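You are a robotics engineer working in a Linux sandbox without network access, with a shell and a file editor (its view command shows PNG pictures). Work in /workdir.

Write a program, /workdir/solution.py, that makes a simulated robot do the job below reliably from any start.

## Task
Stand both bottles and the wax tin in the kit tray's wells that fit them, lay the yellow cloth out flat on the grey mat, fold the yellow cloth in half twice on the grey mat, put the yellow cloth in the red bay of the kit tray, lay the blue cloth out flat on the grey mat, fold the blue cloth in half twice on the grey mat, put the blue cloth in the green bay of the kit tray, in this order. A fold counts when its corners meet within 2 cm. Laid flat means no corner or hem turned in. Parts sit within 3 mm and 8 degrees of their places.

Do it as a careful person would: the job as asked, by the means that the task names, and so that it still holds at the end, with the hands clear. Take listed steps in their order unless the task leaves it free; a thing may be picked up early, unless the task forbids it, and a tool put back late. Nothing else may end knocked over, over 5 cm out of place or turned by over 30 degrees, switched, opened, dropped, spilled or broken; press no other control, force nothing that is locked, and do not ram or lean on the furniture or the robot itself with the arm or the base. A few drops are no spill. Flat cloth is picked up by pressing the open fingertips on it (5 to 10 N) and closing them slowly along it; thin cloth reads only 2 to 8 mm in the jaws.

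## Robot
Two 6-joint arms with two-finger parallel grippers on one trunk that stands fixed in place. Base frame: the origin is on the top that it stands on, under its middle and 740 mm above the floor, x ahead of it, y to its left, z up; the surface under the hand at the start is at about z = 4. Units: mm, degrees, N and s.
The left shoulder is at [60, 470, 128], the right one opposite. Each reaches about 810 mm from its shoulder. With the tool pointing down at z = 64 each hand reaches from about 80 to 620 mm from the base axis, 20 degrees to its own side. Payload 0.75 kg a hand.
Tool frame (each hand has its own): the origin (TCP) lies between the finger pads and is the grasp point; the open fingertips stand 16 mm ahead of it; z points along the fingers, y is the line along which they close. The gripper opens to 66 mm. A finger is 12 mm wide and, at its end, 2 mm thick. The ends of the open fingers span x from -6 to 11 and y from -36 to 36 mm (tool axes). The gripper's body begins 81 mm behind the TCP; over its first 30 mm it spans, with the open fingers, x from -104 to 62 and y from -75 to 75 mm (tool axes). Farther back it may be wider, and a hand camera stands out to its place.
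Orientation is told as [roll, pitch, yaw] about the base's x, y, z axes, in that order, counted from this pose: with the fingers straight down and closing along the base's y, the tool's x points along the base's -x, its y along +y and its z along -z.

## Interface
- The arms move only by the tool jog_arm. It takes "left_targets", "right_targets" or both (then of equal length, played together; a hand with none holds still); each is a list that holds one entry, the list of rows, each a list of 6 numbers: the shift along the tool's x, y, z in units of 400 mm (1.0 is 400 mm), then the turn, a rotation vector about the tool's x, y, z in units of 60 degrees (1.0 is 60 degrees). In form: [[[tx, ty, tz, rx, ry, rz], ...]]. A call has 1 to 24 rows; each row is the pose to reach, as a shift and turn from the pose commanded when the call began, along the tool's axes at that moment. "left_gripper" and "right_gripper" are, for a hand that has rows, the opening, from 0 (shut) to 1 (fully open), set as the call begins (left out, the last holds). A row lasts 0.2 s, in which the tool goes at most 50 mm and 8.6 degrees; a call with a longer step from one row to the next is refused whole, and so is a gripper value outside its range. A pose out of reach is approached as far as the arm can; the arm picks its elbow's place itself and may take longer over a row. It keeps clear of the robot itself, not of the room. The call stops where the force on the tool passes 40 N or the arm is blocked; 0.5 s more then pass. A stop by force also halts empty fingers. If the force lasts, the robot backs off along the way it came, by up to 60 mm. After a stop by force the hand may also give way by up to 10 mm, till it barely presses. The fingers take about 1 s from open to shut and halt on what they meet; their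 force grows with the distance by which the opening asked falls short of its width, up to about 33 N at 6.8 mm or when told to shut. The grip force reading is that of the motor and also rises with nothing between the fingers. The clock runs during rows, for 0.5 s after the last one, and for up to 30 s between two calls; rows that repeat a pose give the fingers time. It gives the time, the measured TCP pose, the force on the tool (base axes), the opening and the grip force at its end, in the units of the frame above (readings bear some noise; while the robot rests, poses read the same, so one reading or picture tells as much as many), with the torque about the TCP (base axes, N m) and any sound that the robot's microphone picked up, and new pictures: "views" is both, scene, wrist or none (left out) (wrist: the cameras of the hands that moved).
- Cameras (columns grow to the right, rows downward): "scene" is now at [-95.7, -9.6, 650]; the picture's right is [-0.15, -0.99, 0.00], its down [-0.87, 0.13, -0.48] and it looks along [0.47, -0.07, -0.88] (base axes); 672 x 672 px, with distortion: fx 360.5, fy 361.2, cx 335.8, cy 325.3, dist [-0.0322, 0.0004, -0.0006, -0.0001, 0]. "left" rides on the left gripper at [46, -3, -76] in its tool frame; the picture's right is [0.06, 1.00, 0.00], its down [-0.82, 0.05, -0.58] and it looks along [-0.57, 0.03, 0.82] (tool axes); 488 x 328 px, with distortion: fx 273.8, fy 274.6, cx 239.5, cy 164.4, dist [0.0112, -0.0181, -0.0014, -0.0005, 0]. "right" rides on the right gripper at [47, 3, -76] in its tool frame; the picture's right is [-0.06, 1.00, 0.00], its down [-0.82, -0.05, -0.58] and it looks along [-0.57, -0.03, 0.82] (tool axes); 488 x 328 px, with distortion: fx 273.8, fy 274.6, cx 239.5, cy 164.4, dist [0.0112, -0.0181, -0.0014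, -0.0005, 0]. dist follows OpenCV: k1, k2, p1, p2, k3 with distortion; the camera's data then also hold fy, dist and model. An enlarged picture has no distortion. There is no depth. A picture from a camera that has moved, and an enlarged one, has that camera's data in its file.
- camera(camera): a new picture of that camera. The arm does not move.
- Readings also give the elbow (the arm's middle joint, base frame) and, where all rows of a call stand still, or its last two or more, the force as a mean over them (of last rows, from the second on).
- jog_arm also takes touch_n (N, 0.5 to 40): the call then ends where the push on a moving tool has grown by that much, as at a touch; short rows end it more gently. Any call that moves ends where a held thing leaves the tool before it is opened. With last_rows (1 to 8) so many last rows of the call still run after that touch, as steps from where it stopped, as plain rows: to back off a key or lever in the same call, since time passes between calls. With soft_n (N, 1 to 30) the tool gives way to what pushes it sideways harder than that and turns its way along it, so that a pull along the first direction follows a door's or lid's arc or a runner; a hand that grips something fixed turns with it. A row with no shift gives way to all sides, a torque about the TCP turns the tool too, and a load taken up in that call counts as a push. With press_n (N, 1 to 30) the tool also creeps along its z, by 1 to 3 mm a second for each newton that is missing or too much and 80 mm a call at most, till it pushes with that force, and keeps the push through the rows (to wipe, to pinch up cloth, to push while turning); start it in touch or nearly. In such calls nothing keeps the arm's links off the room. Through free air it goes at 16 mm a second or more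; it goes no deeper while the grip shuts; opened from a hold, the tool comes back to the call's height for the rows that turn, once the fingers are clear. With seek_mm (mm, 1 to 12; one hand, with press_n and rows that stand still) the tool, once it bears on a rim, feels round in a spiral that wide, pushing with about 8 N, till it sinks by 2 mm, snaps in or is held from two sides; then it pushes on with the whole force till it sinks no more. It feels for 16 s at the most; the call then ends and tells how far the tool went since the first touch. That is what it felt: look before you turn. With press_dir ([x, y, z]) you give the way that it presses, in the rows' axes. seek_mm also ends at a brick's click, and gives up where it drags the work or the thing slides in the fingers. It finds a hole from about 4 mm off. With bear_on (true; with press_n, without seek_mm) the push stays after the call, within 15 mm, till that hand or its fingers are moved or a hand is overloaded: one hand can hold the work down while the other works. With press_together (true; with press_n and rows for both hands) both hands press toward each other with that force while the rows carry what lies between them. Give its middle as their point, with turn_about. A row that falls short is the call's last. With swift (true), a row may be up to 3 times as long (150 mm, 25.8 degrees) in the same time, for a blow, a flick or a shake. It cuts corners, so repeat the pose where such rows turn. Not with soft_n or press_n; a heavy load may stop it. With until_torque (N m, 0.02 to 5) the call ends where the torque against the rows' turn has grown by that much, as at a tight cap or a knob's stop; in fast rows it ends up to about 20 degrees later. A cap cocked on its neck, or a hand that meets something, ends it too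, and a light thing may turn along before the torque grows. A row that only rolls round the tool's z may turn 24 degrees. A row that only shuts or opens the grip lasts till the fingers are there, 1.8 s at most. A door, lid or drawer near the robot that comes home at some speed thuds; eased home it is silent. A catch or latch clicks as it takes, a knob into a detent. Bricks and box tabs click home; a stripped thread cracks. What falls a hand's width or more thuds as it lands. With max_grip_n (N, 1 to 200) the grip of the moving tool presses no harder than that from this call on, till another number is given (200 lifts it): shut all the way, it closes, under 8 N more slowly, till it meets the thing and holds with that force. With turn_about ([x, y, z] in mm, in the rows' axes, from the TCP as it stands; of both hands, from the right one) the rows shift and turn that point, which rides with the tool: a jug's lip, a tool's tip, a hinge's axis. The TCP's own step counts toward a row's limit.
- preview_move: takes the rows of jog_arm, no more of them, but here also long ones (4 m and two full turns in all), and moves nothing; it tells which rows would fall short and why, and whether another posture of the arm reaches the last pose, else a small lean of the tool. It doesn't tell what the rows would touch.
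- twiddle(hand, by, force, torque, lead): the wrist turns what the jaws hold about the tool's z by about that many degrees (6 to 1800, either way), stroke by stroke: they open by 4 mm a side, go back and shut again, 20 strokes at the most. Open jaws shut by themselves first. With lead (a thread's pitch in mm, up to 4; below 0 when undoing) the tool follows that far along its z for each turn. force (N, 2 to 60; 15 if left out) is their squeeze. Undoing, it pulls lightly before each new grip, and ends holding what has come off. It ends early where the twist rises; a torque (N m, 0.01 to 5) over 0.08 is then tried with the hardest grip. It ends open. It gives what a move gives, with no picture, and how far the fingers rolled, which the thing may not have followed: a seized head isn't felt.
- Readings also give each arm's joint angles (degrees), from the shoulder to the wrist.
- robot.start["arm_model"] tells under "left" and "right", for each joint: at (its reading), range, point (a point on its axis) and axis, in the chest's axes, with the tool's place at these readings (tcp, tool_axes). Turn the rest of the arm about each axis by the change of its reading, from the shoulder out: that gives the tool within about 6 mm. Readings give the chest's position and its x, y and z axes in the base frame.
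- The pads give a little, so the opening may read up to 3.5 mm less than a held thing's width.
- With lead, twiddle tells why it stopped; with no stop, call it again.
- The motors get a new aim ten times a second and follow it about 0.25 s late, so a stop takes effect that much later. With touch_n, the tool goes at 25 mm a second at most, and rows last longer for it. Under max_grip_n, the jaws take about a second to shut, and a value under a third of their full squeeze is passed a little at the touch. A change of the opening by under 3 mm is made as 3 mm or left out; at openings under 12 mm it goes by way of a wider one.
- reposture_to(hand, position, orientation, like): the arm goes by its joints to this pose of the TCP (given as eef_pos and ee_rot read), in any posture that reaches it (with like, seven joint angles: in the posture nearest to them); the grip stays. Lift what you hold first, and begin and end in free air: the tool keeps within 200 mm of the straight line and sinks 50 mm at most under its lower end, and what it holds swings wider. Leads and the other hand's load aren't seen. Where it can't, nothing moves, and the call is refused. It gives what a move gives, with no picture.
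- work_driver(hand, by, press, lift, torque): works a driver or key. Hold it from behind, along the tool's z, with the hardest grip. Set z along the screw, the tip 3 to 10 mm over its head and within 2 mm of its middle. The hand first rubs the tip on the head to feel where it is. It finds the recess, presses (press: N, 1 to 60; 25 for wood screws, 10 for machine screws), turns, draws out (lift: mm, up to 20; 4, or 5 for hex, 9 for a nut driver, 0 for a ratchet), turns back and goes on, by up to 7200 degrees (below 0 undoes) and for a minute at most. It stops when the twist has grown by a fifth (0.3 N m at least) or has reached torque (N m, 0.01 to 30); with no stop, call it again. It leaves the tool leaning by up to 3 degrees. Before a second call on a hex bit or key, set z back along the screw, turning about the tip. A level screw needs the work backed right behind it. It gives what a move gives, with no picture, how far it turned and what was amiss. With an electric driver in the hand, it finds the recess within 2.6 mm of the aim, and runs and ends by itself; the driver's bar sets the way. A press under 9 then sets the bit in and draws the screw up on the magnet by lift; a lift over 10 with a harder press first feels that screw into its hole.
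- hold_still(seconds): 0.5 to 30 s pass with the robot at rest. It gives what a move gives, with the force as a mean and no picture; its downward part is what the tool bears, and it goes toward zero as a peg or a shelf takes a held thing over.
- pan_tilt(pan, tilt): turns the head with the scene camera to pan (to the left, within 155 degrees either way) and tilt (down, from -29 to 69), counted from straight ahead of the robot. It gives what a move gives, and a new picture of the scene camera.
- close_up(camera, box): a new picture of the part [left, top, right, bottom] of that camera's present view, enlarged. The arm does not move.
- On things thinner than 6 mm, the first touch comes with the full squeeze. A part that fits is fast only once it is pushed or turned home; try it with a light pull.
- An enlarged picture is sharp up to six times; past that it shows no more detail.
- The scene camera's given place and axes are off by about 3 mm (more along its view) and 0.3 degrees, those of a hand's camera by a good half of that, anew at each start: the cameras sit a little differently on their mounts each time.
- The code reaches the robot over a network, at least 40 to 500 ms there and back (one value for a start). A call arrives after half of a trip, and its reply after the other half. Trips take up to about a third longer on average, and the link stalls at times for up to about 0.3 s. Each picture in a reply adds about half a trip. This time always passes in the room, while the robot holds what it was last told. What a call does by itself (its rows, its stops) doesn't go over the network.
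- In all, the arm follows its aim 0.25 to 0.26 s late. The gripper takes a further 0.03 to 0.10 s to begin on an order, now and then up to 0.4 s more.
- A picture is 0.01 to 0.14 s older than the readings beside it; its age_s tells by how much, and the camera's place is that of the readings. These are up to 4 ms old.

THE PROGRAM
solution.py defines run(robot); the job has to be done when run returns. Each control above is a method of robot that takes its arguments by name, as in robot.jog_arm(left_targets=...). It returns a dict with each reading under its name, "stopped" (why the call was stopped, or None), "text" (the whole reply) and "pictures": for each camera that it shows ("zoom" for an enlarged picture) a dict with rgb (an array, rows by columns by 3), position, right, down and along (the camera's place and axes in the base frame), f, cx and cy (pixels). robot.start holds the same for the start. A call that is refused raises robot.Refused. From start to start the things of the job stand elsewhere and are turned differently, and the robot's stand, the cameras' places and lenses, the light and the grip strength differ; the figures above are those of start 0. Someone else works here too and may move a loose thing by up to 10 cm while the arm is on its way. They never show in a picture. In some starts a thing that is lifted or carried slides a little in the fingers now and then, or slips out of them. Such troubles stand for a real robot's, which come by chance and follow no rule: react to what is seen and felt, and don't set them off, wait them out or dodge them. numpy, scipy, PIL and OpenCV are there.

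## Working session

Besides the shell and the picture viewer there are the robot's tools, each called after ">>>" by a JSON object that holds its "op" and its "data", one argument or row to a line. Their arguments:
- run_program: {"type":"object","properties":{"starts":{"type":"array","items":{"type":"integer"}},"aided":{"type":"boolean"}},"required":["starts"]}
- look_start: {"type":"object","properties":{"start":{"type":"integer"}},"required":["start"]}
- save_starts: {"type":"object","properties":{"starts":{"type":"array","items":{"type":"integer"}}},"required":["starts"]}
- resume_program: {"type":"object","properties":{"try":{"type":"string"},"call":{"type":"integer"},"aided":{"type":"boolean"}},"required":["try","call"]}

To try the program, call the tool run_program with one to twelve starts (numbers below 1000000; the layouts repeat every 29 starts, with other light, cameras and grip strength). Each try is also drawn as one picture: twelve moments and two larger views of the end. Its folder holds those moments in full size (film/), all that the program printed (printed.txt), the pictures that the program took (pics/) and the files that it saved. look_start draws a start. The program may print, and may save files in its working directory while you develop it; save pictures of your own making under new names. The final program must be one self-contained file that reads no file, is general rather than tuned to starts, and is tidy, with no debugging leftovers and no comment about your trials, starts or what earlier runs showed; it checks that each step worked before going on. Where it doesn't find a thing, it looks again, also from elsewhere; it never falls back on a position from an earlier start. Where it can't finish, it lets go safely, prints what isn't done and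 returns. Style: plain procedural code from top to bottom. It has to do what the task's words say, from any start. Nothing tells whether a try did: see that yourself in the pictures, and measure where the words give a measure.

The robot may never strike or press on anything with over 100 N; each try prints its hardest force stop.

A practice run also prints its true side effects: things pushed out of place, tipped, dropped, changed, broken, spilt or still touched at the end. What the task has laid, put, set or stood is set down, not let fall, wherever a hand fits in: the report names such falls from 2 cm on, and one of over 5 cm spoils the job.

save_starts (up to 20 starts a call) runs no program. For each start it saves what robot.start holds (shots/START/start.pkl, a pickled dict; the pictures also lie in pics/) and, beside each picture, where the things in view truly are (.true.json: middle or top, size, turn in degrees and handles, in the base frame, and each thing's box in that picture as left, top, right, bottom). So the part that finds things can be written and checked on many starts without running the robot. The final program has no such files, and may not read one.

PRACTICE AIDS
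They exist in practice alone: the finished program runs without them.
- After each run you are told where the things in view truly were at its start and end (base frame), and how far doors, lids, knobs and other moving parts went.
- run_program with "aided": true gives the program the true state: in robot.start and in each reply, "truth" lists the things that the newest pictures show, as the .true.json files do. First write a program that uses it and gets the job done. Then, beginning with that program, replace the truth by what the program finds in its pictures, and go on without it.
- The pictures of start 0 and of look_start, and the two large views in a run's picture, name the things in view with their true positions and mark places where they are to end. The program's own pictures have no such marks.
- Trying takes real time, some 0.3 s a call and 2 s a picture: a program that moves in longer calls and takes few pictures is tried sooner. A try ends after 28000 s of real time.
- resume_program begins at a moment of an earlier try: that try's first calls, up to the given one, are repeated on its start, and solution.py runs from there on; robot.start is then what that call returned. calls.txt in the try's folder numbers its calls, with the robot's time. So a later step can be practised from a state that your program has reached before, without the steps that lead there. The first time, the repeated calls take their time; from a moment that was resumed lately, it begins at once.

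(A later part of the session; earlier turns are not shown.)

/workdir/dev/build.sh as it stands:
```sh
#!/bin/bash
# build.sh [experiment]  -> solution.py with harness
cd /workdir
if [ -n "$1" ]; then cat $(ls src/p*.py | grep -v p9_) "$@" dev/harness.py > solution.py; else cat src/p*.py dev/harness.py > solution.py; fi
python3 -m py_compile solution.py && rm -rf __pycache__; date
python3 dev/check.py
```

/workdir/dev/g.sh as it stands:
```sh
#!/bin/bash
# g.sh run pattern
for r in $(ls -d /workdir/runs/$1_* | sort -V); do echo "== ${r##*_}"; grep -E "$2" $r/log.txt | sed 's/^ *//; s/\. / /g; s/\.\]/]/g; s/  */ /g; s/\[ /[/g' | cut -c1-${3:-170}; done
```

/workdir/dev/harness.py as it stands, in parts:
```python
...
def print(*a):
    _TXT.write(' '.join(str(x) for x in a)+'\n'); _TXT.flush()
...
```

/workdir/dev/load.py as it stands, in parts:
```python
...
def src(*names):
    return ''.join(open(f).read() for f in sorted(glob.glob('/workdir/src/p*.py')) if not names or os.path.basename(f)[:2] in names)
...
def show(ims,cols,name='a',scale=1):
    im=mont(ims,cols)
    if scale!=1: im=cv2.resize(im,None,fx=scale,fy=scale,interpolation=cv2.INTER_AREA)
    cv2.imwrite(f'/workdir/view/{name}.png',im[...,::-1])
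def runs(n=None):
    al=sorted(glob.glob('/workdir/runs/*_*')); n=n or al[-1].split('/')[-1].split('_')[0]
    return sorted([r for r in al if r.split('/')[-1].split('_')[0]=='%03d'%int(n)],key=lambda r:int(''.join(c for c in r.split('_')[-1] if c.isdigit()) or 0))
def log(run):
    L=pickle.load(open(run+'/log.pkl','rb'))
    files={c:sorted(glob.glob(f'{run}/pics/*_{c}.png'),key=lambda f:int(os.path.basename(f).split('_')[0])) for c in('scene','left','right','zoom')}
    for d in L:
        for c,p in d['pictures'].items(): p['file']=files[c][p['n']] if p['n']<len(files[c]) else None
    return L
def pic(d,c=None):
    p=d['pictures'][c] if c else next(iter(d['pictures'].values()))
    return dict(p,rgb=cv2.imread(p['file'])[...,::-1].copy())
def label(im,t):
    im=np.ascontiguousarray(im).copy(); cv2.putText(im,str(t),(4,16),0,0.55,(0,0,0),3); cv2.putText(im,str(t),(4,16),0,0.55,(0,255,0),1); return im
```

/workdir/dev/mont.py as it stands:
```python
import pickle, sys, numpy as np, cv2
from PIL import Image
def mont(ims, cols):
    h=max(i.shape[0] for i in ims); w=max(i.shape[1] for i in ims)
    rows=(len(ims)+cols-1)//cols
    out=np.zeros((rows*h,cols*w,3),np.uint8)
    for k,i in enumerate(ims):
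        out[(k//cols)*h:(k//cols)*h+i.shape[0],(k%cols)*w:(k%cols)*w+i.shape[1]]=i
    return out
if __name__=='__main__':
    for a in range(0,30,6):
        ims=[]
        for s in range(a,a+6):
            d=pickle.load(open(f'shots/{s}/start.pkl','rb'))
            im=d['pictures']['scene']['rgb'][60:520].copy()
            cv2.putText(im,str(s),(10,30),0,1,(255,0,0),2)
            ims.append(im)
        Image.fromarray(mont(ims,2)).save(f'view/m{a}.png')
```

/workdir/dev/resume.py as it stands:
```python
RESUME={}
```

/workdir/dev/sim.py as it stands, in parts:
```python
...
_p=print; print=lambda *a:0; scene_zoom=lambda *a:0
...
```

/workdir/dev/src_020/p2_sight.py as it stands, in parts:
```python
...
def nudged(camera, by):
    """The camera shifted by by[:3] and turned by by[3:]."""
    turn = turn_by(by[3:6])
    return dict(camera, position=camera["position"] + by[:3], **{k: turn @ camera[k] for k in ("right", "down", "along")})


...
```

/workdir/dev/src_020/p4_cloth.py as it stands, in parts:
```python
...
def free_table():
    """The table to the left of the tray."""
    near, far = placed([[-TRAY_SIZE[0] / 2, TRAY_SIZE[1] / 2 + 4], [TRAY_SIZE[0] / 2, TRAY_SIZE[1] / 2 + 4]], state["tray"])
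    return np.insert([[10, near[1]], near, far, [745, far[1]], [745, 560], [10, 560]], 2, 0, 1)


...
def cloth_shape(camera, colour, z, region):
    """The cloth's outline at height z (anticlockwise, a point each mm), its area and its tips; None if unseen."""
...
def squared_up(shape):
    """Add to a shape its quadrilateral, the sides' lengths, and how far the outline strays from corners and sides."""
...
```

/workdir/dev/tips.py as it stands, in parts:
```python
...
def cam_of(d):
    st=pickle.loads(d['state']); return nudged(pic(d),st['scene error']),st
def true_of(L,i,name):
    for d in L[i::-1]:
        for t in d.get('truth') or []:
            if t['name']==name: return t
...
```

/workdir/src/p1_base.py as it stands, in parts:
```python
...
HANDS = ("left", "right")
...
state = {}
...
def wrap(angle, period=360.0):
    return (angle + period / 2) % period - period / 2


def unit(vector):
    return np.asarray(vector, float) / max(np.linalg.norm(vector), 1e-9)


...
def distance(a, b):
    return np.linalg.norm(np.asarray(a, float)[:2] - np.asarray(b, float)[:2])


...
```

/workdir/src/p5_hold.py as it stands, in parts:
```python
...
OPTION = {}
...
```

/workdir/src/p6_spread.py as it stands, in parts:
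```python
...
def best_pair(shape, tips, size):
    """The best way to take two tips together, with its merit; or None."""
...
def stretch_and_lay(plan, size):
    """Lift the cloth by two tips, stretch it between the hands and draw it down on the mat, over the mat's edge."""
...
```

```bash
cd /workdir; rm -rf dev/mj; dev/g.sh 021 'CASE|HOLD' 130 | grep -B1 HOLD | grep -v '^--' | sed 's/lay=[0-9]* //; s/ iron.*//' | head -80
```

```text
CASE 0 blue depth=32 fold=18 tilt=18 share=0.45 scoop=1
HOLD [('l', 1.4, [-9.0, -6.0, 9.0]), ('r', 1.4, [0.0, -9.0, 21.0])] [6 50 42 5]
HOLD [('r', 2.2, [-36.0, 15.0, 2.0])] [5 12 35 29]
CASE 2 yellow depth=26 fold=30 tilt=30 share=0.3 scoop=0
HOLD [('l', 1.6, [-3.0, 9.0, 12.0]), ('r', 1.6, [3.0, 9.0, -3.0])] [19 25 40 11]
HOLD [('r', 2.1, [-27.0, -0.0, 8.0])] [12 22 49 35]
CASE 3 yellow depth=32 fold=30 tilt=18 share=0.45 scoop=1
HOLD [('l', 1.7, [-5.0, 2.0, 8.0]), ('r', 1.5, [5.0, -14.0, 12.0])] [44 38 5 13]
HOLD [('r', 1.7, [-22.0, 27.0, -2.0])] [11 26 1 10]
CASE 3 blue depth=26 fold=18 tilt=30 share=0.45 scoop=1
HOLD [('l', 1.7, [-0.0, 10.0, -12.0]), ('r', 1.7, [-3.0, -3.0, 14.0])] [48 45 9 20]
HOLD [('r', 9.0, [-45.0, -25.0, -25.0])] [39 5 5 3]
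CASE 4 blue depth=26 fold=30 tilt=0 share=0.5 scoop=0
HOLD [('l', 2.3, [0.0, 12.0, 13.0]), ('r', 1.5, [-1.0, 0.0, 0.0])] [6 19 42 30]
HOLD [('r', 8.2, [-55.0, -11.0, 1.0])] [5 5 8 17]
CASE 5 yellow depth=32 fold=18 tilt=30 share=0.45 scoop=0
HOLD [('l', 1.8, [-1.0, -1.0, 0.0]), ('r', 1.7, [0.0, -3.0, 6.0])] [17 22 37 29]
HOLD [('r', 1.5, [-38.0, -17.0, 7.0])] [3 17 17 38]
CASE 5 blue depth=26 fold=30 tilt=30 share=0.3 scoop=1
HOLD [('l', 1.5, [-5.0, 2.0, 9.0]), ('r', 1.4, [-10.0, 7.0, 5.0])] [36 8 5 42]
HOLD [('r', 1.7, [-30.0, 4.0, -1.0])] [11 8 7 30]
CASE 6 yellow depth=26 fold=18 tilt=30 share=0.45 scoop=1
HOLD [('l', 1.3, [0.0, 5.0, 11.0]), ('r', 1.2, [-2.0, -5.0, 14.0])] [41 5 6 40]
HOLD [('r', 1.9, [-35.0, 1.0, 34.0])] [69 68 5 10]
CASE 6 blue depth=32 fold=30 tilt=18 share=0.45 scoop=1
HOLD [('l', 1.6, [1.0, 2.0, 3.0]), ('r', 1.6, [4.0, -13.0, 11.0])] [5 5 41 36]
HOLD [('r', 1.9, [-39.0, 6.0, 9.0])] [53 5 6 32]
CASE 7 blue depth=32 fold=30 tilt=0 share=0.3 scoop=0
HOLD [('l', 1.6, [-2.0, 13.0, 17.0]), ('r', 1.9, [6.0, -18.0, 13.0])] [12 44 50 5]
HOLD [('r', 1.6, [-38.0, 18.0, -14.0])] [5 17 11 5]
CASE 9 yellow depth=32 fold=30 tilt=18 share=0.45 scoop=1
HOLD [('l', 1.7, [1.0, 1.0, 2.0]), ('r', 1.7, [1.0, -3.0, 2.0])] [33 33 14 12]
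HOLD [('r', 1.7, [-41.0, -6.0, -14.0])] [47 14 12 1]
CASE 9 blue depth=26 fold=18 tilt=30 share=0.45 scoop=1
HOLD [('l', 1.4, [0.0, -1.0, -2.0]), ('r', 1.4, [-1.0, 0.0, -0.0])] [31 14 5 28]
HOLD [('r', 8.4, [-49.0, -11.0, -1.0])] [17 13 1 33]
CASE 10 yellow depth=32 fold=30 tilt=0 share=0.3 scoop=1
HOLD [('l', 1.2, [-0.0, 4.0, 4.0]), ('r', 1.4, [-2.0, 4.0, -1.0])] [31 5 5 33]
HOLD [('r', 2.1, [-20.0, -12.0, 1.0])] [49 23 5 19]
CASE 10 blue depth=26 fold=18 tilt=0 share=0.5 scoop=0
HOLD [('l', 1.6, [4.0, 8.0, 7.0]), ('r', 1.6, [-4.0, -0.0, 11.0])] [7 39 34 5]
HOLD [('r', 2.1, [-53.0, 24.0, 7.0])] [38 26 6 5]
CASE 11 yellow depth=32 fold=30 tilt=30 share=0.45 scoop=0
HOLD [('l', 1.4, [-2.0, 2.0, 0.0]), ('r', 1.4, [-1.0, -10.0, 11.0])] [43 31 5 6]
HOLD [('r', 1.8, [-39.0, -19.0, -16.0])] [12 26 7 7]
CASE 11 blue depth=26 fold=18 tilt=30 share=0.3 scoop=1
HOLD [('l', 1.4, [-1.0, 5.0, 6.0]), ('r', 1.4, [-1.0, -1.0, 0.0])] [16 28 37 5]
HOLD [('r', 1.8, [-24.0, -9.0, -12.0])] [11 20 51 47]
```

```bash
cd /workdir; cat > dev/wr.py <<'E'
import sys; sys.path.insert(0,'/workdir/dev')
from tips import *
# wr.py run fname cols starts: wrist pictures taken under fname
n,name,cols=sys.argv[1],sys.argv[2],int(sys.argv[3]); starts=sys.argv[4:]; ims=[]
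for r in runs(n):
    s=r.split('start')[-1]
    if starts and s not in starts: continue
    for i,d in enumerate(log(r)):
        if name in d['stack']:
            for h in HANDS:
                if h in d['pictures']:
                    im=pic(d,h)['rgb'][90:300,140:350]; ims.append(label(cv2.resize(im,(240,240),interpolation=cv2.INTER_CUBIC),f"{s} #{i} {h[0]} {d[h+'_finger_gap']}"))
show(ims,cols)
E
grep -n "def pic" -A8 dev/load.py; python3 dev/wr.py 021 fold_over 6 3 5 6 9 10
```

```text
19:def pic(d,c=None):
20-    p=d['pictures'][c] if c else next(iter(d['pictures'].values()))
21-    return dict(p,rgb=cv2.imread(p['file'])[...,::-1].copy())
22-def label(im,t):
23-    im=np.ascontiguousarray(im).copy(); cv2.putText(im,str(t),(4,16),0,0.55,(0,0,0),3); cv2.putText(im,str(t),(4,16),0,0.55,(0,255,0),1); return im
```

View /workdir/view/a.png

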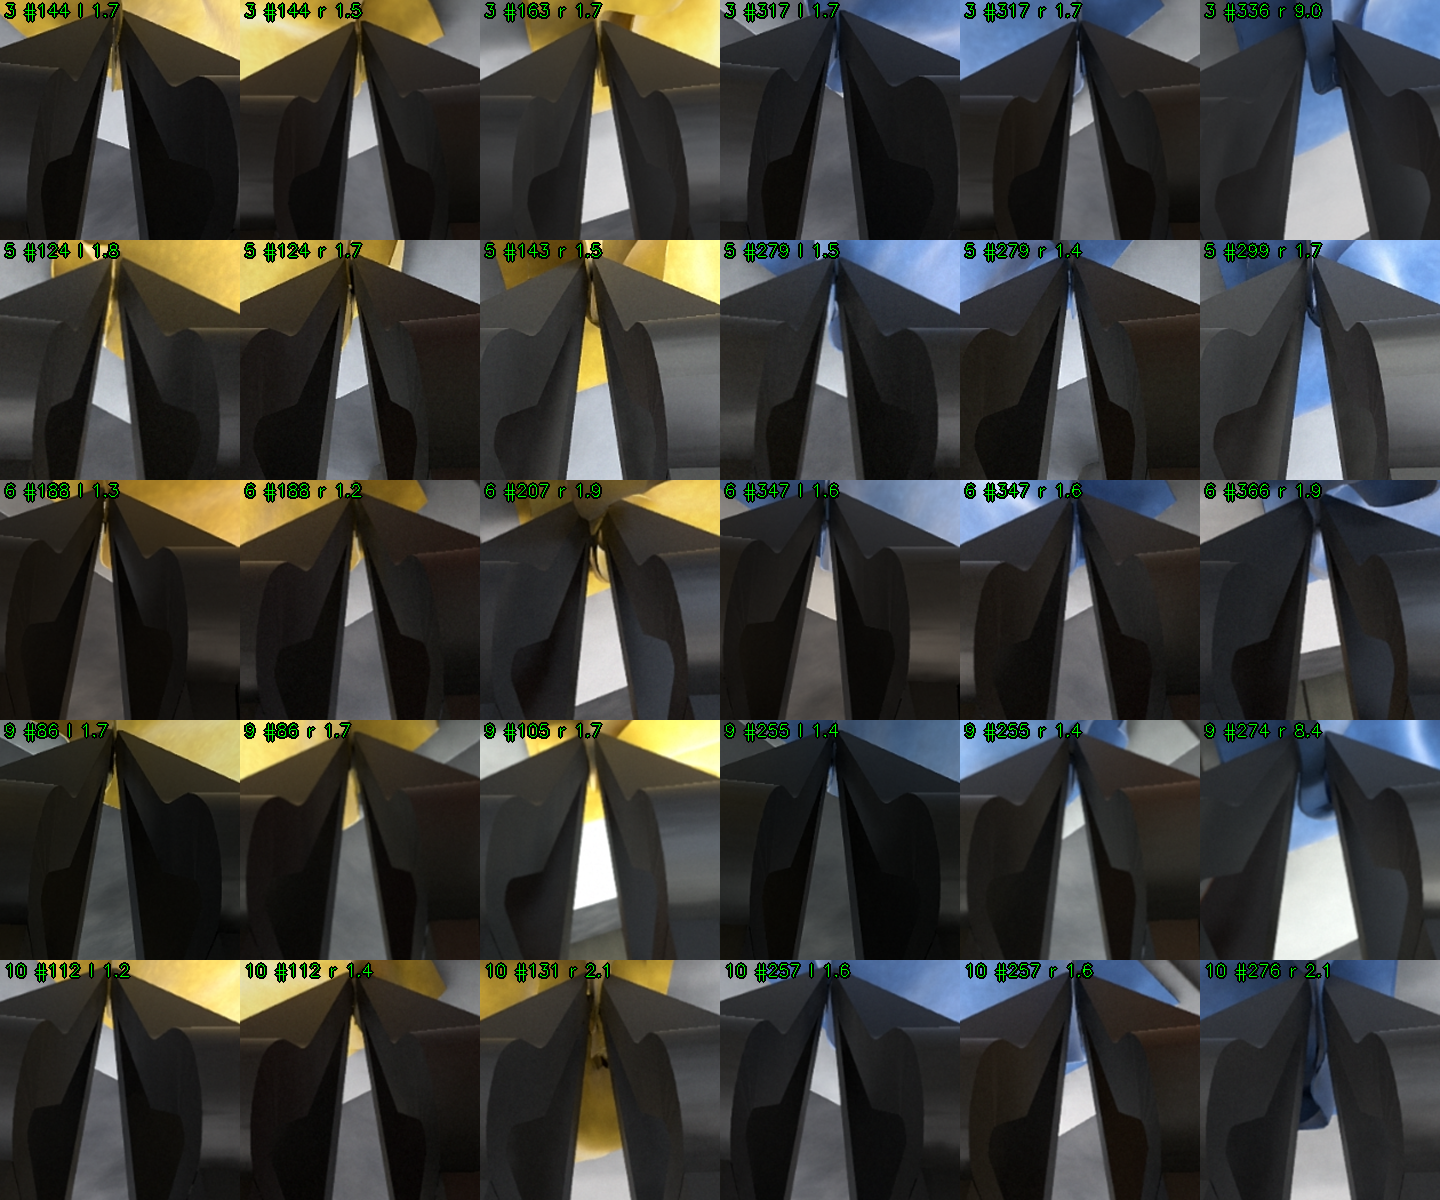

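```bash
cd /workdir; sed -i "s/^    case=.*/    case=[l.split(None,2)[2].strip() for l in open(r+'\/log.txt') if 'CASE' in l]/" dev/fe.py; cat > dev/fs.py <<'E'
import sys; sys.path.insert(0,'/workdir/dev')
from tips import *
# fs.py run fname: own corners (about their mean) before and after fname
n,name=sys.argv[1:3]
for r in runs(n):
    s=r.split('start')[-1]; L=log(r); on=False; before=None
    for i,d in enumerate(L):
        if name in d['stack'] and d['what']=='jog_arm': on=True
        if 'zoom' in d['pictures'] and name not in d['stack'] and 'locate_tray' not in d['stack'] and 'do_cloth' in d['stack']:
            cam,st=cam_of(d); state.update(st); t=true_of(L,i,st['colour']+' cloth')
            if not t: continue
            c=np.array(t['own_corners'])+st['shift']
            if on:
                f=lambda c:((c-c[np.argmin(c[:,2])]*[1,1,0]).round().astype(int).tolist(),round(max(np.linalg.norm(a-b) for a in c for b in c)))
                k=np.argmin(before[:,2]); g=lambda c:((c-c[k]*[1,1,0]).round().astype(int).tolist(),round(max(np.linalg.norm(a-b) for a in c for b in c)))
                print(s.rjust(2),st['colour'][0],*g(before),'->',*g(c)); on=False
            before=c
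E
python3 dev/fs.py 020 stow;  python3 dev/fs.py 021 stow
```

```text
12 y [[0, 0, 5], [12, -39, 34], [-2, -5, 17], [0, -10, 14]] 50 -> [[0, 0, 6], [7, -48, 34], [-6, -12, 15], [-2, -13, 14]] 56
12 b [[0, 0, 5], [20, -11, 13], [24, -9, 5], [4, -12, 5]] 26 -> [[0, 0, 8], [21, -18, 12], [20, 6, 6], [1, -2, 6]] 28
13 y [[1, -14, 15], [23, 9, 27], [99, -28, 26], [0, 0, 8]] 104 -> [[-13, -36, 6], [15, 5, 19], [108, -14, 27], [0, 0, 13]] 125
13 b [[7, -1, 14], [4, -28, 34], [0, 0, 5], [4, -11, 7]] 41 -> [[9, -13, 9], [5, -36, 26], [0, 0, 1], [8, -16, 3]] 44
14 y [[8, 2, 13], [17, -36, 32], [0, 0, 5], [1, -9, 13]] 48 -> [[6, -7, 13], [13, -42, 32], [0, 0, 6], [1, -14, 14]] 51
14 b [[30, -27, 30], [48, 20, 9], [0, 0, 6], [41, -1, 8]] 55 -> [[26, -31, 30], [49, 18, 11], [0, 0, 8], [40, -6, 7]] 57
15 y [[0, 0, 7], [9, -34, 40], [-2, -16, 25], [0, -5, 7]] 48 -> [[0, 0, 8], [-1, 10, 20], [5, 12, 33], [1, -4, 9]] 29
15 b [[-3, -5, 18], [10, -8, 22], [-27, -154, 9], [0, 0, 5]] 156 -> [[-1, -10, 32], [9, -12, 29], [-48, -124, 8], [0, 0, 28]] 134
16 y [[0, 0, 12], [28, -44, 26], [2, -51, 33], [5, -12, 12]] 55 -> [[0, 0, 10], [15, -18, 15], [3, 1, 17], [7, -10, 12]] 24
16 b [[3, 35, 8], [-9, 39, 17], [-27, 21, 8], [0, 0, 4]] 42 -> [[-21, 17, 3], [-32, 22, 11], [-37, -2, 3], [0, 0, 0]] 40
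17 y [[0, 0, 11], [-154, 68, 34], [-207, 108, 16], [-186, 99, 23]] 234 -> [[0, 0, 12], [-138, 91, 33], [-168, 138, 34], [-146, 113, 32]] 219
17 b [[11, 23, 23], [1, 8, 18], [0, 0, 5], [-28, -147, 10]] 175 -> [[5, 13, 35], [7, 6, 30], [0, 0, 6], [31, -126, 19]] 142
19 y [[5, 22, 8], [0, 0, 5], [0, 0, 5], [24, -15, 28]] 46 -> [[0, 4, 16], [0, 0, 7], [2, 4, 6], [22, -27, 30]] 44
19 b [[0, 0, 5], [68, -48, 30], [-1, 12, 8], [5, 9, 5]] 94 -> [[0, 0, 6], [63, -76, 30], [3, 2, 11], [5, 3, 7]] 102
20 y [[-11, -13, 16], [0, 0, 5], [-7, -11, 26], [0, -5, 17]] 25 -> [[-13, -8, 15], [0, 0, 6], [-11, -6, 26], [-3, -4, 15]] 24
20 b [[6, 11, 23], [18, 3, 16], [0, 0, 8], [1, 0, 24]] 20 -> [[5, 1, 21], [15, 0, 18], [0, 0, 8], [-2, -14, 22]] 22
21 y [[8, 1, 18], [15, -3, 10], [34, -28, 37], [0, 0, 8]] 53 -> [[6, -3, 19], [14, -6, 10], [25, -29, 33], [0, 0, 7]] 46
21 b [[6, 20, 10], [34, 9, 20], [0, 0, 5], [1, 0, 5]] 38 -> [[4, 16, 12], [35, 21, 16], [0, 0, 14], [2, 1, 16]] 41
22 y [[3, -2, 21], [8, 0, 19], [-11, -12, 27], [0, 0, 5]] 27 -> [[1, -2, 17], [5, -3, 15], [-28, -25, 10], [0, 0, 6]] 40
22 b [[175, -98, 9], [18, -13, 11], [0, 0, 6], [3, -7, 13]] 201 -> [[164, -103, 7], [14, -23, 12], [0, 0, 19], [-1, -13, 22]] 194
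23 y [[-2, -51, 30], [8, -33, 13], [-24, -19, 9], [0, 0, 8]] 56 -> [[-13, -58, 30], [3, -41, 14], [-28, -23, 15], [0, 0, 9]] 63
 0 b [[0, 0, 5], [-3, 3, 11], [-9, -1, 20], [-5, 12, 23]] 22 -> [[0, 0, 8], [1, -4, 13], [-1, -2, 22], [-11, -20, 24]] 28
 2 y [[3, 40, 6], [3, 33, 5], [0, 0, 1], [3, 7, 9]] 40 -> [[5, -39, 9], [6, -36, 9], [0, 0, 6], [-10, -16, 21]] 39
 3 y [[74, -54, 5], [81, -77, 14], [0, 0, 1], [67, -45, 5]] 113 -> [[-43, -8, 6], [-66, 6, 18], [0, 0, 17], [-51, 2, 9]] 66
 3 b [[-26, 12, 6], [0, 0, 5], [-6, 6, 5], [-31, 167, 5]] 170 -> [[49, -6, 35], [0, 0, 18], [77, -45, 6], [91, -173, 6]] 196
 4 b [[0, 0, 5], [-5, 254, 5], [-18, 258, 5], [-2, 16, 14]] 259 -> [[0, 0, 24], [-47, 232, 14], [-64, 213, 24], [2, -10, 32]] 248
 5 y [[0, 0, 1], [55, -20, 7], [25, -5, 8], [80, -55, 1]] 97 -> [[0, 0, 6], [-51, 25, 11], [-16, 10, 13], [-66, 49, 13]] 82
 5 b [[0, 0, 1], [-4, 31, 5], [-64, 192, 12], [-24, 8, 12]] 203 -> [[0, 0, 5], [134, -79, 8], [182, -231, 20], [98, -21, 1]] 294
 6 y [[-9, -41, 6], [-8, -38, 18], [0, 0, 5], [-4, 2, 5]] 43 -> [[-3, 33, 17], [-3, 26, 19], [0, 0, 6], [-1, 2, 6]] 35
 6 b [[-10, -8, 13], [0, 0, 5], [0, 0, 6], [1, -9, 6]] 15 -> [[-6, 18, 14], [0, 0, 6], [-4, 14, 6], [-27, 28, 7]] 39
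 9 y [[0, 0, 1], [12, 4, 10], [24, 19, 5], [-49, 134, 4]] 144 -> [[0, 0, 32], [14, -3, 18], [25, -52, 9], [126, -111, 16]] 169
 9 b [[49, -50, 8], [27, -27, 11], [0, 0, 3], [65, -60, 3]] 88 -> [[-209, 128, 30], [-75, 58, 6], [0, 0, 32], [-187, 129, 44]] 245
10 y [[0, 0, 4], [2, -28, 23], [8, -57, 5], [18, -28, 5]] 58 -> [[0, 0, 6], [-2, -30, 24], [-13, -72, 6], [19, -29, 6]] 73
10 b [[0, 0, 1], [-19, -40, 5], [-28, -99, 5], [-23, -101, 5]] 104 -> [[0, 0, 13], [13, 3, 10], [15, -87, 6], [15, -101, 6]] 104
11 y [[0, 0, 1], [-5, -20, 15], [-43, 58, 7], [33, -6, 5]] 99 -> [[0, 0, 1], [-17, 19, 38], [80, -131, 6], [44, -42, 15]] 181
11 b [[0, 0, 5], [0, -3, 12], [28, -50, 12], [54, -34, 37]] 71 -> [[0, 0, 6], [-14, 8, 12], [-2, 79, 27], [-8, 74, 28]] 82
```

```bash
cd /workdir; cat dev/load.py; cat dev/harness.py; cat > dev/replay.py <<'E'
# replay.py: plan the spread's next move on all logged pictures of two runs, with a mock robot
import sys; sys.argv=[sys.argv[0],'8']+sys.argv[1:]; args=sys.argv[2:]
__name__='x'; exec(open('/workdir/dev/sim.py').read())
import traceback,os
def cases():
    if os.path.exists('/workdir/dev/shapes.pkl'): return pickle.load(open('/workdir/dev/shapes.pkl','rb'))
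    out=[]
    for n in (20,21):
        for r in runs(n):
            L=log(r)
            for i,d in enumerate(L):
                if 'zoom' in d['pictures'] and 'see_cloth' in d['stack'] and 'spread' in d['stack']:
                    st=pickle.loads(d['state']); state.update(st); cam=nudged(pic(d),st['scene error'])
                    t=[t for e in L[i::-1] for t in e.get('truth') or [] if t['name']==st['colour']+' cloth']
                    sh=cloth_shape(cam,st['colour'],5.5,free_table())
                    if sh and t: out.append(dict(name=f"{n}/{r.split('start')[-1]}{st['colour'][0]}#{i}",run=r,i=i,shape=squared_up(sh),own=np.array(t[0]['own_corners'])+st['shift'],open=t[0]['lies_open'],state={k:v for k,v in st.items() if k in('arm','mat','tray','command','aim','colour','scene error','shift')},reply={k:v for k,v in [e for e in L[:i] if e['what']=='jog_arm'][-1].items() if k.startswith(('left','right'))}))
    pickle.dump(out,open('/workdir/dev/shapes.pkl','wb')); return out
C=cases(); _p(len(C))
OPTION.update(lay=25,scoop=1)
for c in C:
    if not any(c['name'].endswith(a) for a in args): continue
    state.update(pickle.loads(pickle.dumps(c['state']))); state['reply']=c['reply']; sh=c['shape']
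    plan=best_pair(sh,sh['tips'],253)
    if not plan: continue
    _p(c['name'],{h:plan['poses'][h].round() for h in HANDS},plan['yaws'],plan['turn'],plan['way'])
    state['robot'].worst=999; state['robot'].bad=[]
    try: stretch_and_lay(plan,253)
    except Setback as e:
        tb=sys.exc_info()[2]
        while tb.tb_next: tb=tb.tb_next
        _p('   ',e,{k:v for k,v in tb.tb_frame.f_locals.items() if k in('hand','point','yaw','least','tilt')})
E
dev/build.sh dev/keys.py dev/resume.py dev/common.py dev/log1.py dev/e14.py; time python3 dev/replay.py '1y#105' '6y#79' '7y#81'
```

```text
import pickle,glob,os,sys,numpy as np,cv2
np.set_printoptions(linewidth=200,suppress=True,precision=2)
def src(*names):
    return ''.join(open(f).read() for f in sorted(glob.glob('/workdir/src/p*.py')) if not names or os.path.basename(f)[:2] in names)
from mont import mont
def show(ims,cols,name='a',scale=1):
    im=mont(ims,cols)
    if scale!=1: im=cv2.resize(im,None,fx=scale,fy=scale,interpolation=cv2.INTER_AREA)
    cv2.imwrite(f'/workdir/view/{name}.png',im[...,::-1])
def runs(n=None):
    al=sorted(glob.glob('/workdir/runs/*_*')); n=n or al[-1].split('/')[-1].split('_')[0]
    return sorted([r for r in al if r.split('/')[-1].split('_')[0]=='%03d'%int(n)],key=lambda r:int(''.join(c for c in r.split('_')[-1] if c.isdigit()) or 0))
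def log(run):
    L=pickle.load(open(run+'/log.pkl','rb'))
    files={c:sorted(glob.glob(f'{run}/pics/*_{c}.png'),key=lambda f:int(os.path.basename(f).split('_')[0])) for c in('scene','left','right','zoom')}
    for d in L:
        for c,p in d['pictures'].items(): p['file']=files[c][p['n']] if p['n']<len(files[c]) else None
    return L
def pic(d,c=None):
    p=d['pictures'][c] if c else next(iter(d['pictures'].values()))
    return dict(p,rgb=cv2.imread(p['file'])[...,::-1].copy())
def label(im,t):
    im=np.ascontiguousarray(im).copy(); cv2.putText(im,str(t),(4,16),0,0.55,(0,0,0),3); cv2.putText(im,str(t),(4,16),0,0.55,(0,255,0),1); return im


# ======== dev harness
import pickle as _pk, time as _tm, builtins as _bi, traceback as _tb, sys as _sys
np.set_printoptions(linewidth=200,suppress=True,precision=1)
_LOG=[]; _TXT=open('log.txt','w'); _PICS={}
def print(*a):
    _TXT.write(' '.join(str(x) for x in a)+'\n'); _TXT.flush()
def truth(name):
    for d in _LOG[::-1]:
        for t in d.get('truth') or []:
            if t['name']==name: return t
def _keep(r,what,args):
    d={k:v for k,v in r.items() if k not in('pictures','text')}
    d['pictures']={}
    for c,p in (r.get('pictures') or {}).items():
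        d['pictures'][c]={k:v for k,v in p.items() if k!='rgb'}; d['pictures'][c]['n']=_PICS.get(c,0); _PICS[c]=_PICS.get(c,0)+1
    d['text']=r.get('text','')[:600] if what=='jog_arm' and ('press_n' in args or r.get('stopped')) else ''; d['what']=what; d['args']=args; d['wall']=_tm.time()
    d['stack']=[f.name for f in _tb.extract_stack() if f.filename.endswith('solution.py')][2:-2]
    d['state']=_pk.dumps({k:v for k,v in state.items() if k not in('robot','reply','scene','mount')})
    _LOG.append(d); return d
class _Spy:
    def __init__(s,r): s.r=r; s.start=r.start; s.Refused=r.Refused; _keep(r.start,'start',{})
    def __getattr__(s,name):
        def call(**kw):
            t=_tm.time(); r=getattr(s.r,name)(**kw); d=_keep(r,name,kw)
            line=f"#{len(_LOG)-1} {'>'.join(x for x in d['stack'][-5:] if x not in('follow',))} {name if name!='jog_arm' else ''} t={r.get('time')} w={_tm.time()-t:.0f}"
            line+=''.join(f" {c}:{p['n']}" for c,p in d['pictures'].items())
            if name=='jog_arm':
                old=state['reply']; state['reply']=r
                for h in HANDS:
                    if h+'_targets' in kw: line+=f" |{h[0]} n{len(kw[h+'_targets'][0])} {where(h)} F{r[h+'_ft_force']} g{r[h+'_finger_gap']}/{r[h+'_gripper_force']}"
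                state['reply']=old
                if r['stopped']: line+=' STOP '+r['stopped'][:120]
            print(line)
            return r
        return call
def tell(*names):
    for n in names:
        t=truth(n)
        if t: print('   TRUTH',n,t.get('own_corners',t.get('centre')),t.get('lies_open'),t.get('top_z',t.get('tilt')))
_inner=run
def run(robot):
    try: _inner(_Spy(robot))
    except Exception:
        print(_tb.format_exc()); _bi.print(_tb.format_exc()[-300:])
    finally: _pk.dump(_LOG,open('log.pkl','wb'))
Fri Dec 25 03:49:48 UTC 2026
undefined: set()
209
21/1y#105 {'left': array([ 251.,   46.,   21., -132.,  -16.,  -18.]), 'right': array([ 252., -138.,   20.,  138.,    0.,    0.])} {'left': np.float64(-45.0), 'right': np.float64(45.0)} -1.0276960060886609 1.0
21/6y#79 {'left': array([ 260., -142.,   21.,  -41.,   18.,  -16.]), 'right': array([ 492., -124.,   20.,  189.,    0.,    0.])} {'left': np.float64(-44.999999999999986), 'right': np.float64(45.0)} -95.04905391052671 1.0
    out of reach {'hand': 'right', 'point': array([ 480.3, -104.6,   90. ]), 'yaw': np.float64(188.94763286905072), 'tilt': (0, 0), 'least': 45}
21/7y#81 {'left': array([ 453.,   50.,   20., -213.,    0.,    0.]), 'right': array([224.,  88.,  21.,  38.,   6.,   5.])} {'left': np.float64(-45.0), 'right': np.float64(45.0)} 99.518599925589 1.0
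    out of reach {'hand': 'left', 'point': array([432.26,  33.68,  90.  ]), 'yaw': np.float64(-213.216947684023), 'tilt': (0, 0), 'least': 45}
real	0m27.354s
user	0m23.927s
sys	0m4.372s
```

```bash
cd /workdir; cat > dev/pairs.py <<'E'
import sys; sys.path.insert(0,'/workdir/dev')
from load import *
exec(src())
C=pickle.load(open('/workdir/dev/shapes.pkl','rb')); eye=np.array([-96,-10,650.])
rows=[]; T=[]
for c in C:
    sh=c['shape']; q=(eye+(c['own']-eye)*((5.5-eye[2])/(c['own'][:,2]-eye[2]))[:,None])[:,:2]
    for t in sh['tips']:
        d=np.linalg.norm(q-t['place'],axis=1); t['d']=d.min(); t['k']=d.argmin(); t['z']=c['own'][t['k'],2]
        if c['open']<0.93: T.append((t['clean'],t['d']))
    if c['open']>=0.93: continue
    for i,a in enumerate(sh['tips']):
        for b in sh['tips'][:i]:
            far=distance(a['place'],b['place']); way=unit(b['place']-a['place'])
            if far<100 or a['d']>15 or b['d']>15: continue
            rows.append((far,abs(wrap(a['index']-b['index'],len(sh['outline']))),min(max(s@way for s in a['sides']),max(-s@way for s in b['sides'])),abs(a['k']-b['k']),c['open'],a['k'],b['k']))
T=np.array(T)
for lo,hi in((0,.05),(.05,.1),(.1,.15),(.15,.2),(.2,.3),(.3,.4),(.4,.5),(.5,.7),(.7,1)):
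    m=(T[:,0]>=lo)&(T[:,0]<hi); print(lo,hi,m.sum(),'true<6 %.2f  <15 %.2f  <30 %.2f'%tuple((T[m,1]<x).mean() for x in(6,15,30)))
R=np.array(rows); print([c['own'].round() for c in C if c['open']>.98][0])
adj=R[:,3]!=2
print('far: adjacent/diagonal')
for lo in range(100,360,20):
    m=(R[:,0]>=lo)&(R[:,0]<lo+20); print(lo,(m&adj).sum(),(m&~adj).sum(),'adj walk',np.sort(R[m&adj,1]).round().astype(int)[::max(1,(m&adj).sum()//10)],'diag walk',np.sort(R[m&~adj,1]).round().astype(int)[::max(1,(m&~adj).sum()//10)])
for lo,hi in((-1,.5),(.5,.7),(.7,.8),(.8,.9),(.9,.95),(.95,1.01)):
    m=(R[:,2]>=lo)&(R[:,2]<hi)&(R[:,0]<265); print('facing',lo,(m&adj).sum(),(m&~adj).sum())
E
python3 dev/pairs.py; python3 dev/lays.py 020 021 | cut -c1-150 | head -90
```

```text
0 0.05 193 true<6 0.21  <15 0.27  <30 0.42
0.05 0.1 127 true<6 0.21  <15 0.32  <30 0.50
0.1 0.15 136 true<6 0.21  <15 0.32  <30 0.46
0.15 0.2 89 true<6 0.20  <15 0.31  <30 0.49
0.2 0.3 124 true<6 0.20  <15 0.35  <30 0.52
0.3 0.4 69 true<6 0.48  <15 0.61  <30 0.68
0.4 0.5 35 true<6 0.46  <15 0.46  <30 0.60
0.5 0.7 96 true<6 0.84  <15 0.84  <30 0.89
0.7 1 123 true<6 0.93  <15 0.95  <30 0.96
[[ 252.   95.   15.]
 [ 261. -141.   18.]
 [ 497. -159.    5.]
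 [ 494.   86.   12.]]
far: adjacent/diagonal
100 9 0 adj walk [115 131 134 149 149 154 157 178 182] diag walk []
120 13 0 adj walk [133 133 134 144 154 159 165 165 185 196 198 396 403] diag walk []
140 22 2 adj walk [145 166 172 173 180 183 192 200 227 237 433] diag walk [147 207]
160 25 4 adj walk [171 177 181 184 189 191 193 197 200 206 212 277 518] diag walk [282 289 332 351]
180 17 12 adj walk [190 193 197 198 202 205 207 207 207 208 209 209 210 212 217 240 256] diag walk [190 286 288 313 331 331 335 338 346 391 411 441]
200 35 16 adj walk [205 210 219 220 225 228 230 233 238 244 253 283] diag walk [265 274 298 304 310 316 324 326 329 335 341 342 342 355 357 397]
220 73 16 adj walk [224 232 235 238 241 243 245 248 253 266 325] diag walk [262 285 288 292 301 308 312 319 319 328 336 341 343 343 343 347]
240 72 5 adj walk [245 247 251 253 254 256 257 259 262 266 290] diag walk [320 331 334 341 425]
260 1 8 adj walk [266] diag walk [303 320 331 332 334 357 405 462]
280 0 8 adj walk [] diag walk [311 317 332 335 347 355 439 451]
300 0 27 adj walk [] diag walk [321 338 341 344 347 359 363 370 373 390 408 453 459 476]
320 0 36 adj walk [] diag walk [348 362 365 379 387 394 402 419 437 463 468 484]
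340 0 18 adj walk [] diag walk [366 386 447 450 455 469 470 473 474 474 476 476 478 481 484 484 485 503]
facing -1 9 6
facing 0.5 16 1
facing 0.7 37 16
facing 0.8 54 18
facing 0.9 44 7
facing 0.95 107 11
20 12b #242 0.45>0.74 c3 d11/216 z20 a103 s17 | c2 d58/ 89 z34 a131 s15 T226 w-1
20 12b #261 0.74>0.98 c2 d 8/194 z16 a 87 s88 | c1 d12/ 98 z 1 a101 s75 T216 w-1
20 13y #119 0.46>0.96 c3 d23/172 z 6 a125 s24 | c0 d 7/106 z 5 a 85 s16 T176 w-1
20 13b #232 0.52>0.82 c2 d27/153 z22 a 92 s20 | c1 d 2/ 95 z11 a 98 s76 T206 w1
20 13b #254 0.82>0.96 c3 d 1/192 z 5 a103 s73 | c0 d 1/231 z 6 a 84 s90 T222 w1
20 14y #123 0.48>0.75 c2 d84/128 z 5 a121 s34 | c1 d 2/ 91 z 2 a 95 s81 T223 w1
20 14y #143 0.75>0.98 c3 d 2/117 z 8 a 96 s85 | c0 d 3/200 z11 a106 s53 T217 w1
20 15b #257 0.44>0.91 c3 d20/224 z17 a136 s11 | c2 d 3/ 71 z 1 a 80 s50 T193 w1
20 15b #275 0.91>0.98 c0 d 1/247 z 5 a 83 s89 | c1 d 1/219 z 5 a101 s78 T240 w1
20 16y #104 0.41>0.94 c3 d 1/128 z 4 a 92 s51 | c2 d 0/ 84 z 5 a 90 s96 T180 w-1
20 16y #123 0.94>0.99 c0 d 2/243 z 5 a 88 s95 | c1 d 2/246 z 5 a 92 s73 T220 w-1
20 16b #270 0.41>0.49 c2 d 3/ 88 z 1 a 81 s71 | c0 d 2/ 83 z 5 a 83 s89 T239 w1
20 16b #292 0.49>0.91 c2 d12/188 z 6 a 70 s12 | c1 d 1/ 73 z 5 a103 s74 T199 w1
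20 17y #122 0.44>0.45 c2 d 8/192 z15 a 99 s29 | c3 d11/ 68 z13 a133 s16 T204 w-1
20 17y #142 0.45>0.95 c2 d26/221 z13 a118 s25 | c1 d 2/149 z 8 a 91 s77 T206 w-1
20 19y #122 0.44>0.73 c1 d 2/ 83 z 5 a117 s13 | c0 d 1/109 z 5 a 78 s42 T167 w1
20 19y #140 0.73>0.98 c1 d 0/134 z 5 a 95 s71 | c0 d 1/222 z 5 a101 s78 T215 w1
20 19b #261 0.46>0.91 c3 d 0/ 70 z 6 a 72 s17 | c2 d13/112 z 5 a 94 s94 T197 w1
20 20y #119 0.32>0.55 c2 d 4/158 z 8 a 24 s 1 | c1 d33/ 70 z24 a119 s12 T238 w1
20 20y #141 0.55>0.83 c2 d28/202 z 9 a139 s16 | c3 d 1/127 z 5 a 92 s95 T198 w1
20 20y #163 0.83>0.97 c0 d 1/231 z 5 a 90 s95 | c3 d 9/235 z17 a105 s38 T225 w1
20 21b #354 0.56>0.75 c3 d21/195 z10 a125 s19 | c2 d82/ 93 z 5 a112 s45 T198 w1
20 21b #374 0.75>0.96 c3 d15/228 z24 a132 s 5 | c0 d 5/204 z15 a 96 s86 T203 w1
20 22y #110 0.38>0.94 c3 d 1/126 z 5 a 90 s66 | c2 d 2/102 z 8 a 95 s85 T183 w-1
20 22b #217 0.54>0.88 c3 d 6/215 z13 a 97 s13 | c0 d57/ 58 z 5 a105 s57 T219 w-1
20 22b #237 0.88>0.98 c2 d11/251 z19 a 92 s73 | c1 d 2/148 z 5 a103 s72 T212 w-1
20 23y #154 0.39>0.51 c3 d 1/136 z 6 a 88 s92 | c1 d 2/ 53 z 1 a 90 s66 T206 w-1
20 23y #176 0.51>0.95 c3 d27/206 z24 a129 s19 | c0 d 2/129 z 5 a 87 s92 T201 w-1
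21 0y #54 0.53>0.89 c2 d 1/198 z 4 a110 s41 | c1 d 1/ 95 z 5 a 81 s43 T187 w1
21 0y #79 0.89>0.97 c3 d 2/238 z 9 a 96 s82 | c0 d 0/254 z 6 a 84 s92 T201 w1
21 1y #56 0.37>0.73 c2 d 9/174 z20 a 73 s55 | c3 d105/110 z22 a105 s15 T238 w1
21 1y #80 0.73>0.83 c2 d12/246 z12 a 24 s 1 | c1 d 1/203 z 6 a 94 s70 T192 w1
21 1y #105 0.83>0.82 c0 d 6/158 z17 a105 s50 | c1 d24/228 z13 a137 s16 SETBACK
21 1y #141 0.46>0.43 c3 d38/ 94 z 5 a131 s21 | c0 d13/229 z19 a 81 s60 T195 w-1
21 2y #35 0.40>0.48 c3 d 3/133 z 4 a 88 s65 | c1 d 3/103 z 2 a 88 s67 T181 w-1
21 2y #58 0.48>0.93 c3 d23/211 z21 a113 s28 | c0 d 1/ 91 z 5 a102 s73 T182 w-1
21 2b #211 0.36>0.44 c3 d22/194 z17 a121 s28 | c1 d10/ 45 z 1 a 88 s86 T217 w1
21 2b #233 0.44>0.65 c0 d 2/157 z 8 a 90 s97 | c1 d28/ 58 z19 a 75 s 3 T153 w1
21 2b #258 0.65>0.37 c0 d 2/191 z 9 a 82 s67 | c2 d 4/121 z12 a 92 s57 T195 w-1
21 2b #280 0.37>0.33 c0 d 4/181 z14 a 88 s26 | c2 d 6/207 z17 a 56 s19 T197 w1
21 2b #303 0.33>0.43 c0 d20/158 z 7 a106 s27 | c2 d 4/193 z13 a 98 s25 T179 w-1
21 3y #55 0.38>0.78 c2 d 9/201 z17 a 73 s54 | c1 d73/ 85 z 5 a106 s20 T239 w1
21 3y #81 0.78>0.95 c1 d 0/225 z 5 a 87 s61 | c0 d 4/123 z 1 a 94 s81 T217 w1
21 3b #242 0.53>0.67 c3 d 4/176 z11 a104 s41 | c0 d72/ 80 z 7 a110 s15 T193 w1
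21 3b #267 0.67>0.96 c0 d 1/182 z 5 a 84 s91 | c1 d 1/138 z 5 a100 s76 T208 w1
21 4y #56 0.49>0.46 c2 d32/150 z 1 a109 s53 | c0 d 3/141 z14 a 97 s38 T261 w1
21 4y #79 0.46>0.40 c2 d 2/205 z 5 a 66 s11 | c0 d 2/224 z 7 a 97 s39 T256 w-1
21 4y #103 0.40>0.45 c2 d 6/217 z15 a 93 s52 | c0 d 3/222 z16 a 70 s24 T223 w1
21 4y #125 0.45>0.45 c2 d18/197 z25 a 39 s13 | c1 d 0/ 72 z 5 a 96 s73 SETBACK
21 5y #35 0.40>0.87 c3 d 1/126 z 2 a 91 s88 | c2 d 1/ 70 z 6 a 88 s82 T172 w-1
21 5y #60 0.87>0.98 c0 d 1/232 z 5 a 90 s89 | c1 d 1/226 z 5 a 92 s67 T211 w-1
21 5b #222 0.53>0.67 c3 d 5/208 z13 a 95 s23 | c0 d81/114 z11 a119 s12 T221 w1
21 5b #246 0.67>0.96 c3 d17/247 z24 a 84 s22 | c0 d 1/192 z 7 a 85 s92 T200 w1
21 6y #55 0.44>0.64 c1 d12/224 z20 a106 s29 | c2 d 1/ 75 z 7 a 83 s82 T168 w1
21 6y #79 0.64>0.63 c3 d 0/127 z 5 a105 s36 | c2 d 8/190 z15 a110 s44 SETBACK
21 6y #116 0.61>0.89 c0 d53/ 64 z 5 a125 s27 | c3 d34/183 z17 a133 s20 T175 w-1
21 6y #138 0.89>0.97 c1 d11/175 z19 a110 s30 | c2 d 7/240 z15 a114 s31 T190 w-1
21 6b #281 0.58>0.96 c3 d 3/209 z11 a109 s41 | c2 d 2/ 66 z 1 a 83 s82 T200 w1
21 7y #35 0.37>0.37 c1 d69/ 75 z21 a109 s21 | c2 d 4/116 z 1 a 85 s76 T128 w1
21 7y #57 0.37>0.79 c1 d 1/ 79 z 5 a 92 s74 | c2 d 8/185 z16 a 72 s 9 T164 w1
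21 7y #81 0.79>0.78 c1 d13/188 z21 a114 s25 | c0 d 1/153 z 5 a 91 s95 SETBACK
21 7y #116 0.60>0.76 c3 d21/203 z 1 a 86 s48 | c0 d14/131 z11 a118 s23 T151 w1
21 7y #140 0.76>0.75 c3 d20/188 z18 a 90 s34 | c2 d61/157 z 6 a113 s23 T207 w1
21 8y #54 0.44>0.84 c2 d 6/217 z11 a 85 s37 | c3 d47/109 z 6 a124 s30 T213 w-1
21 8y #77 0.84>0.95 c1 d 1/223 z 5 a 94 s77 | c0 d 1/178 z 4 a 91 s91 T217 w-1
21 9y #35 0.46>0.99 c3 d 1/155 z 4 a 91 s86 | c2 d 1/ 80 z 5 a 87 s81 T159 w-1
21 9b #178 0.44>0.57 c2 d49/182 z 1 a107 s27 | c0 d89/114 z 2 a107 s48 T236 w-1
21 9b #201 0.57>0.98 c2 d 5/152 z15 a 93 s87 | c1 d 2/113 z 5 a111 s29 T216 w-1
21 10y #56 0.47>0.88 c2 d 1/190 z 5 a 97 s75 | c1 d 2/115 z 3 a 88 s77 T143 w1
21 10y #80 0.88>0.96 c3 d 1/244 z10 a 96 s85 | c0 d 1/242 z 8 a 90 s96 T211 w1
21 10b #203 0.42>0.94 c2 d11/200 z 1 a118 s25 | c1 d 0/ 31 z 5 a101 s78 T191 w1
21 11y #55 0.55>0.96 c1 d 2/117 z 1 a 94 s74 | c0 d 1/192 z 5 a 98 s82 T195 w1
21 11b #206 0.62>0.97 c3 d 9/245 z17 a104 s26 | c0 d 2/162 z 5 a 86 s65 T183 w-1
0.33>0.45:d5/123 0.44>0.46:d2/137 0.23>0.52:d23/99 0.34>0.48:d35/140z 0.32>0.44:d7/136 0.33>0.41:d82/84 0.44>0.44:d3/144 0.42>0.44:d1/ 0.26>0.46:d69/7
```

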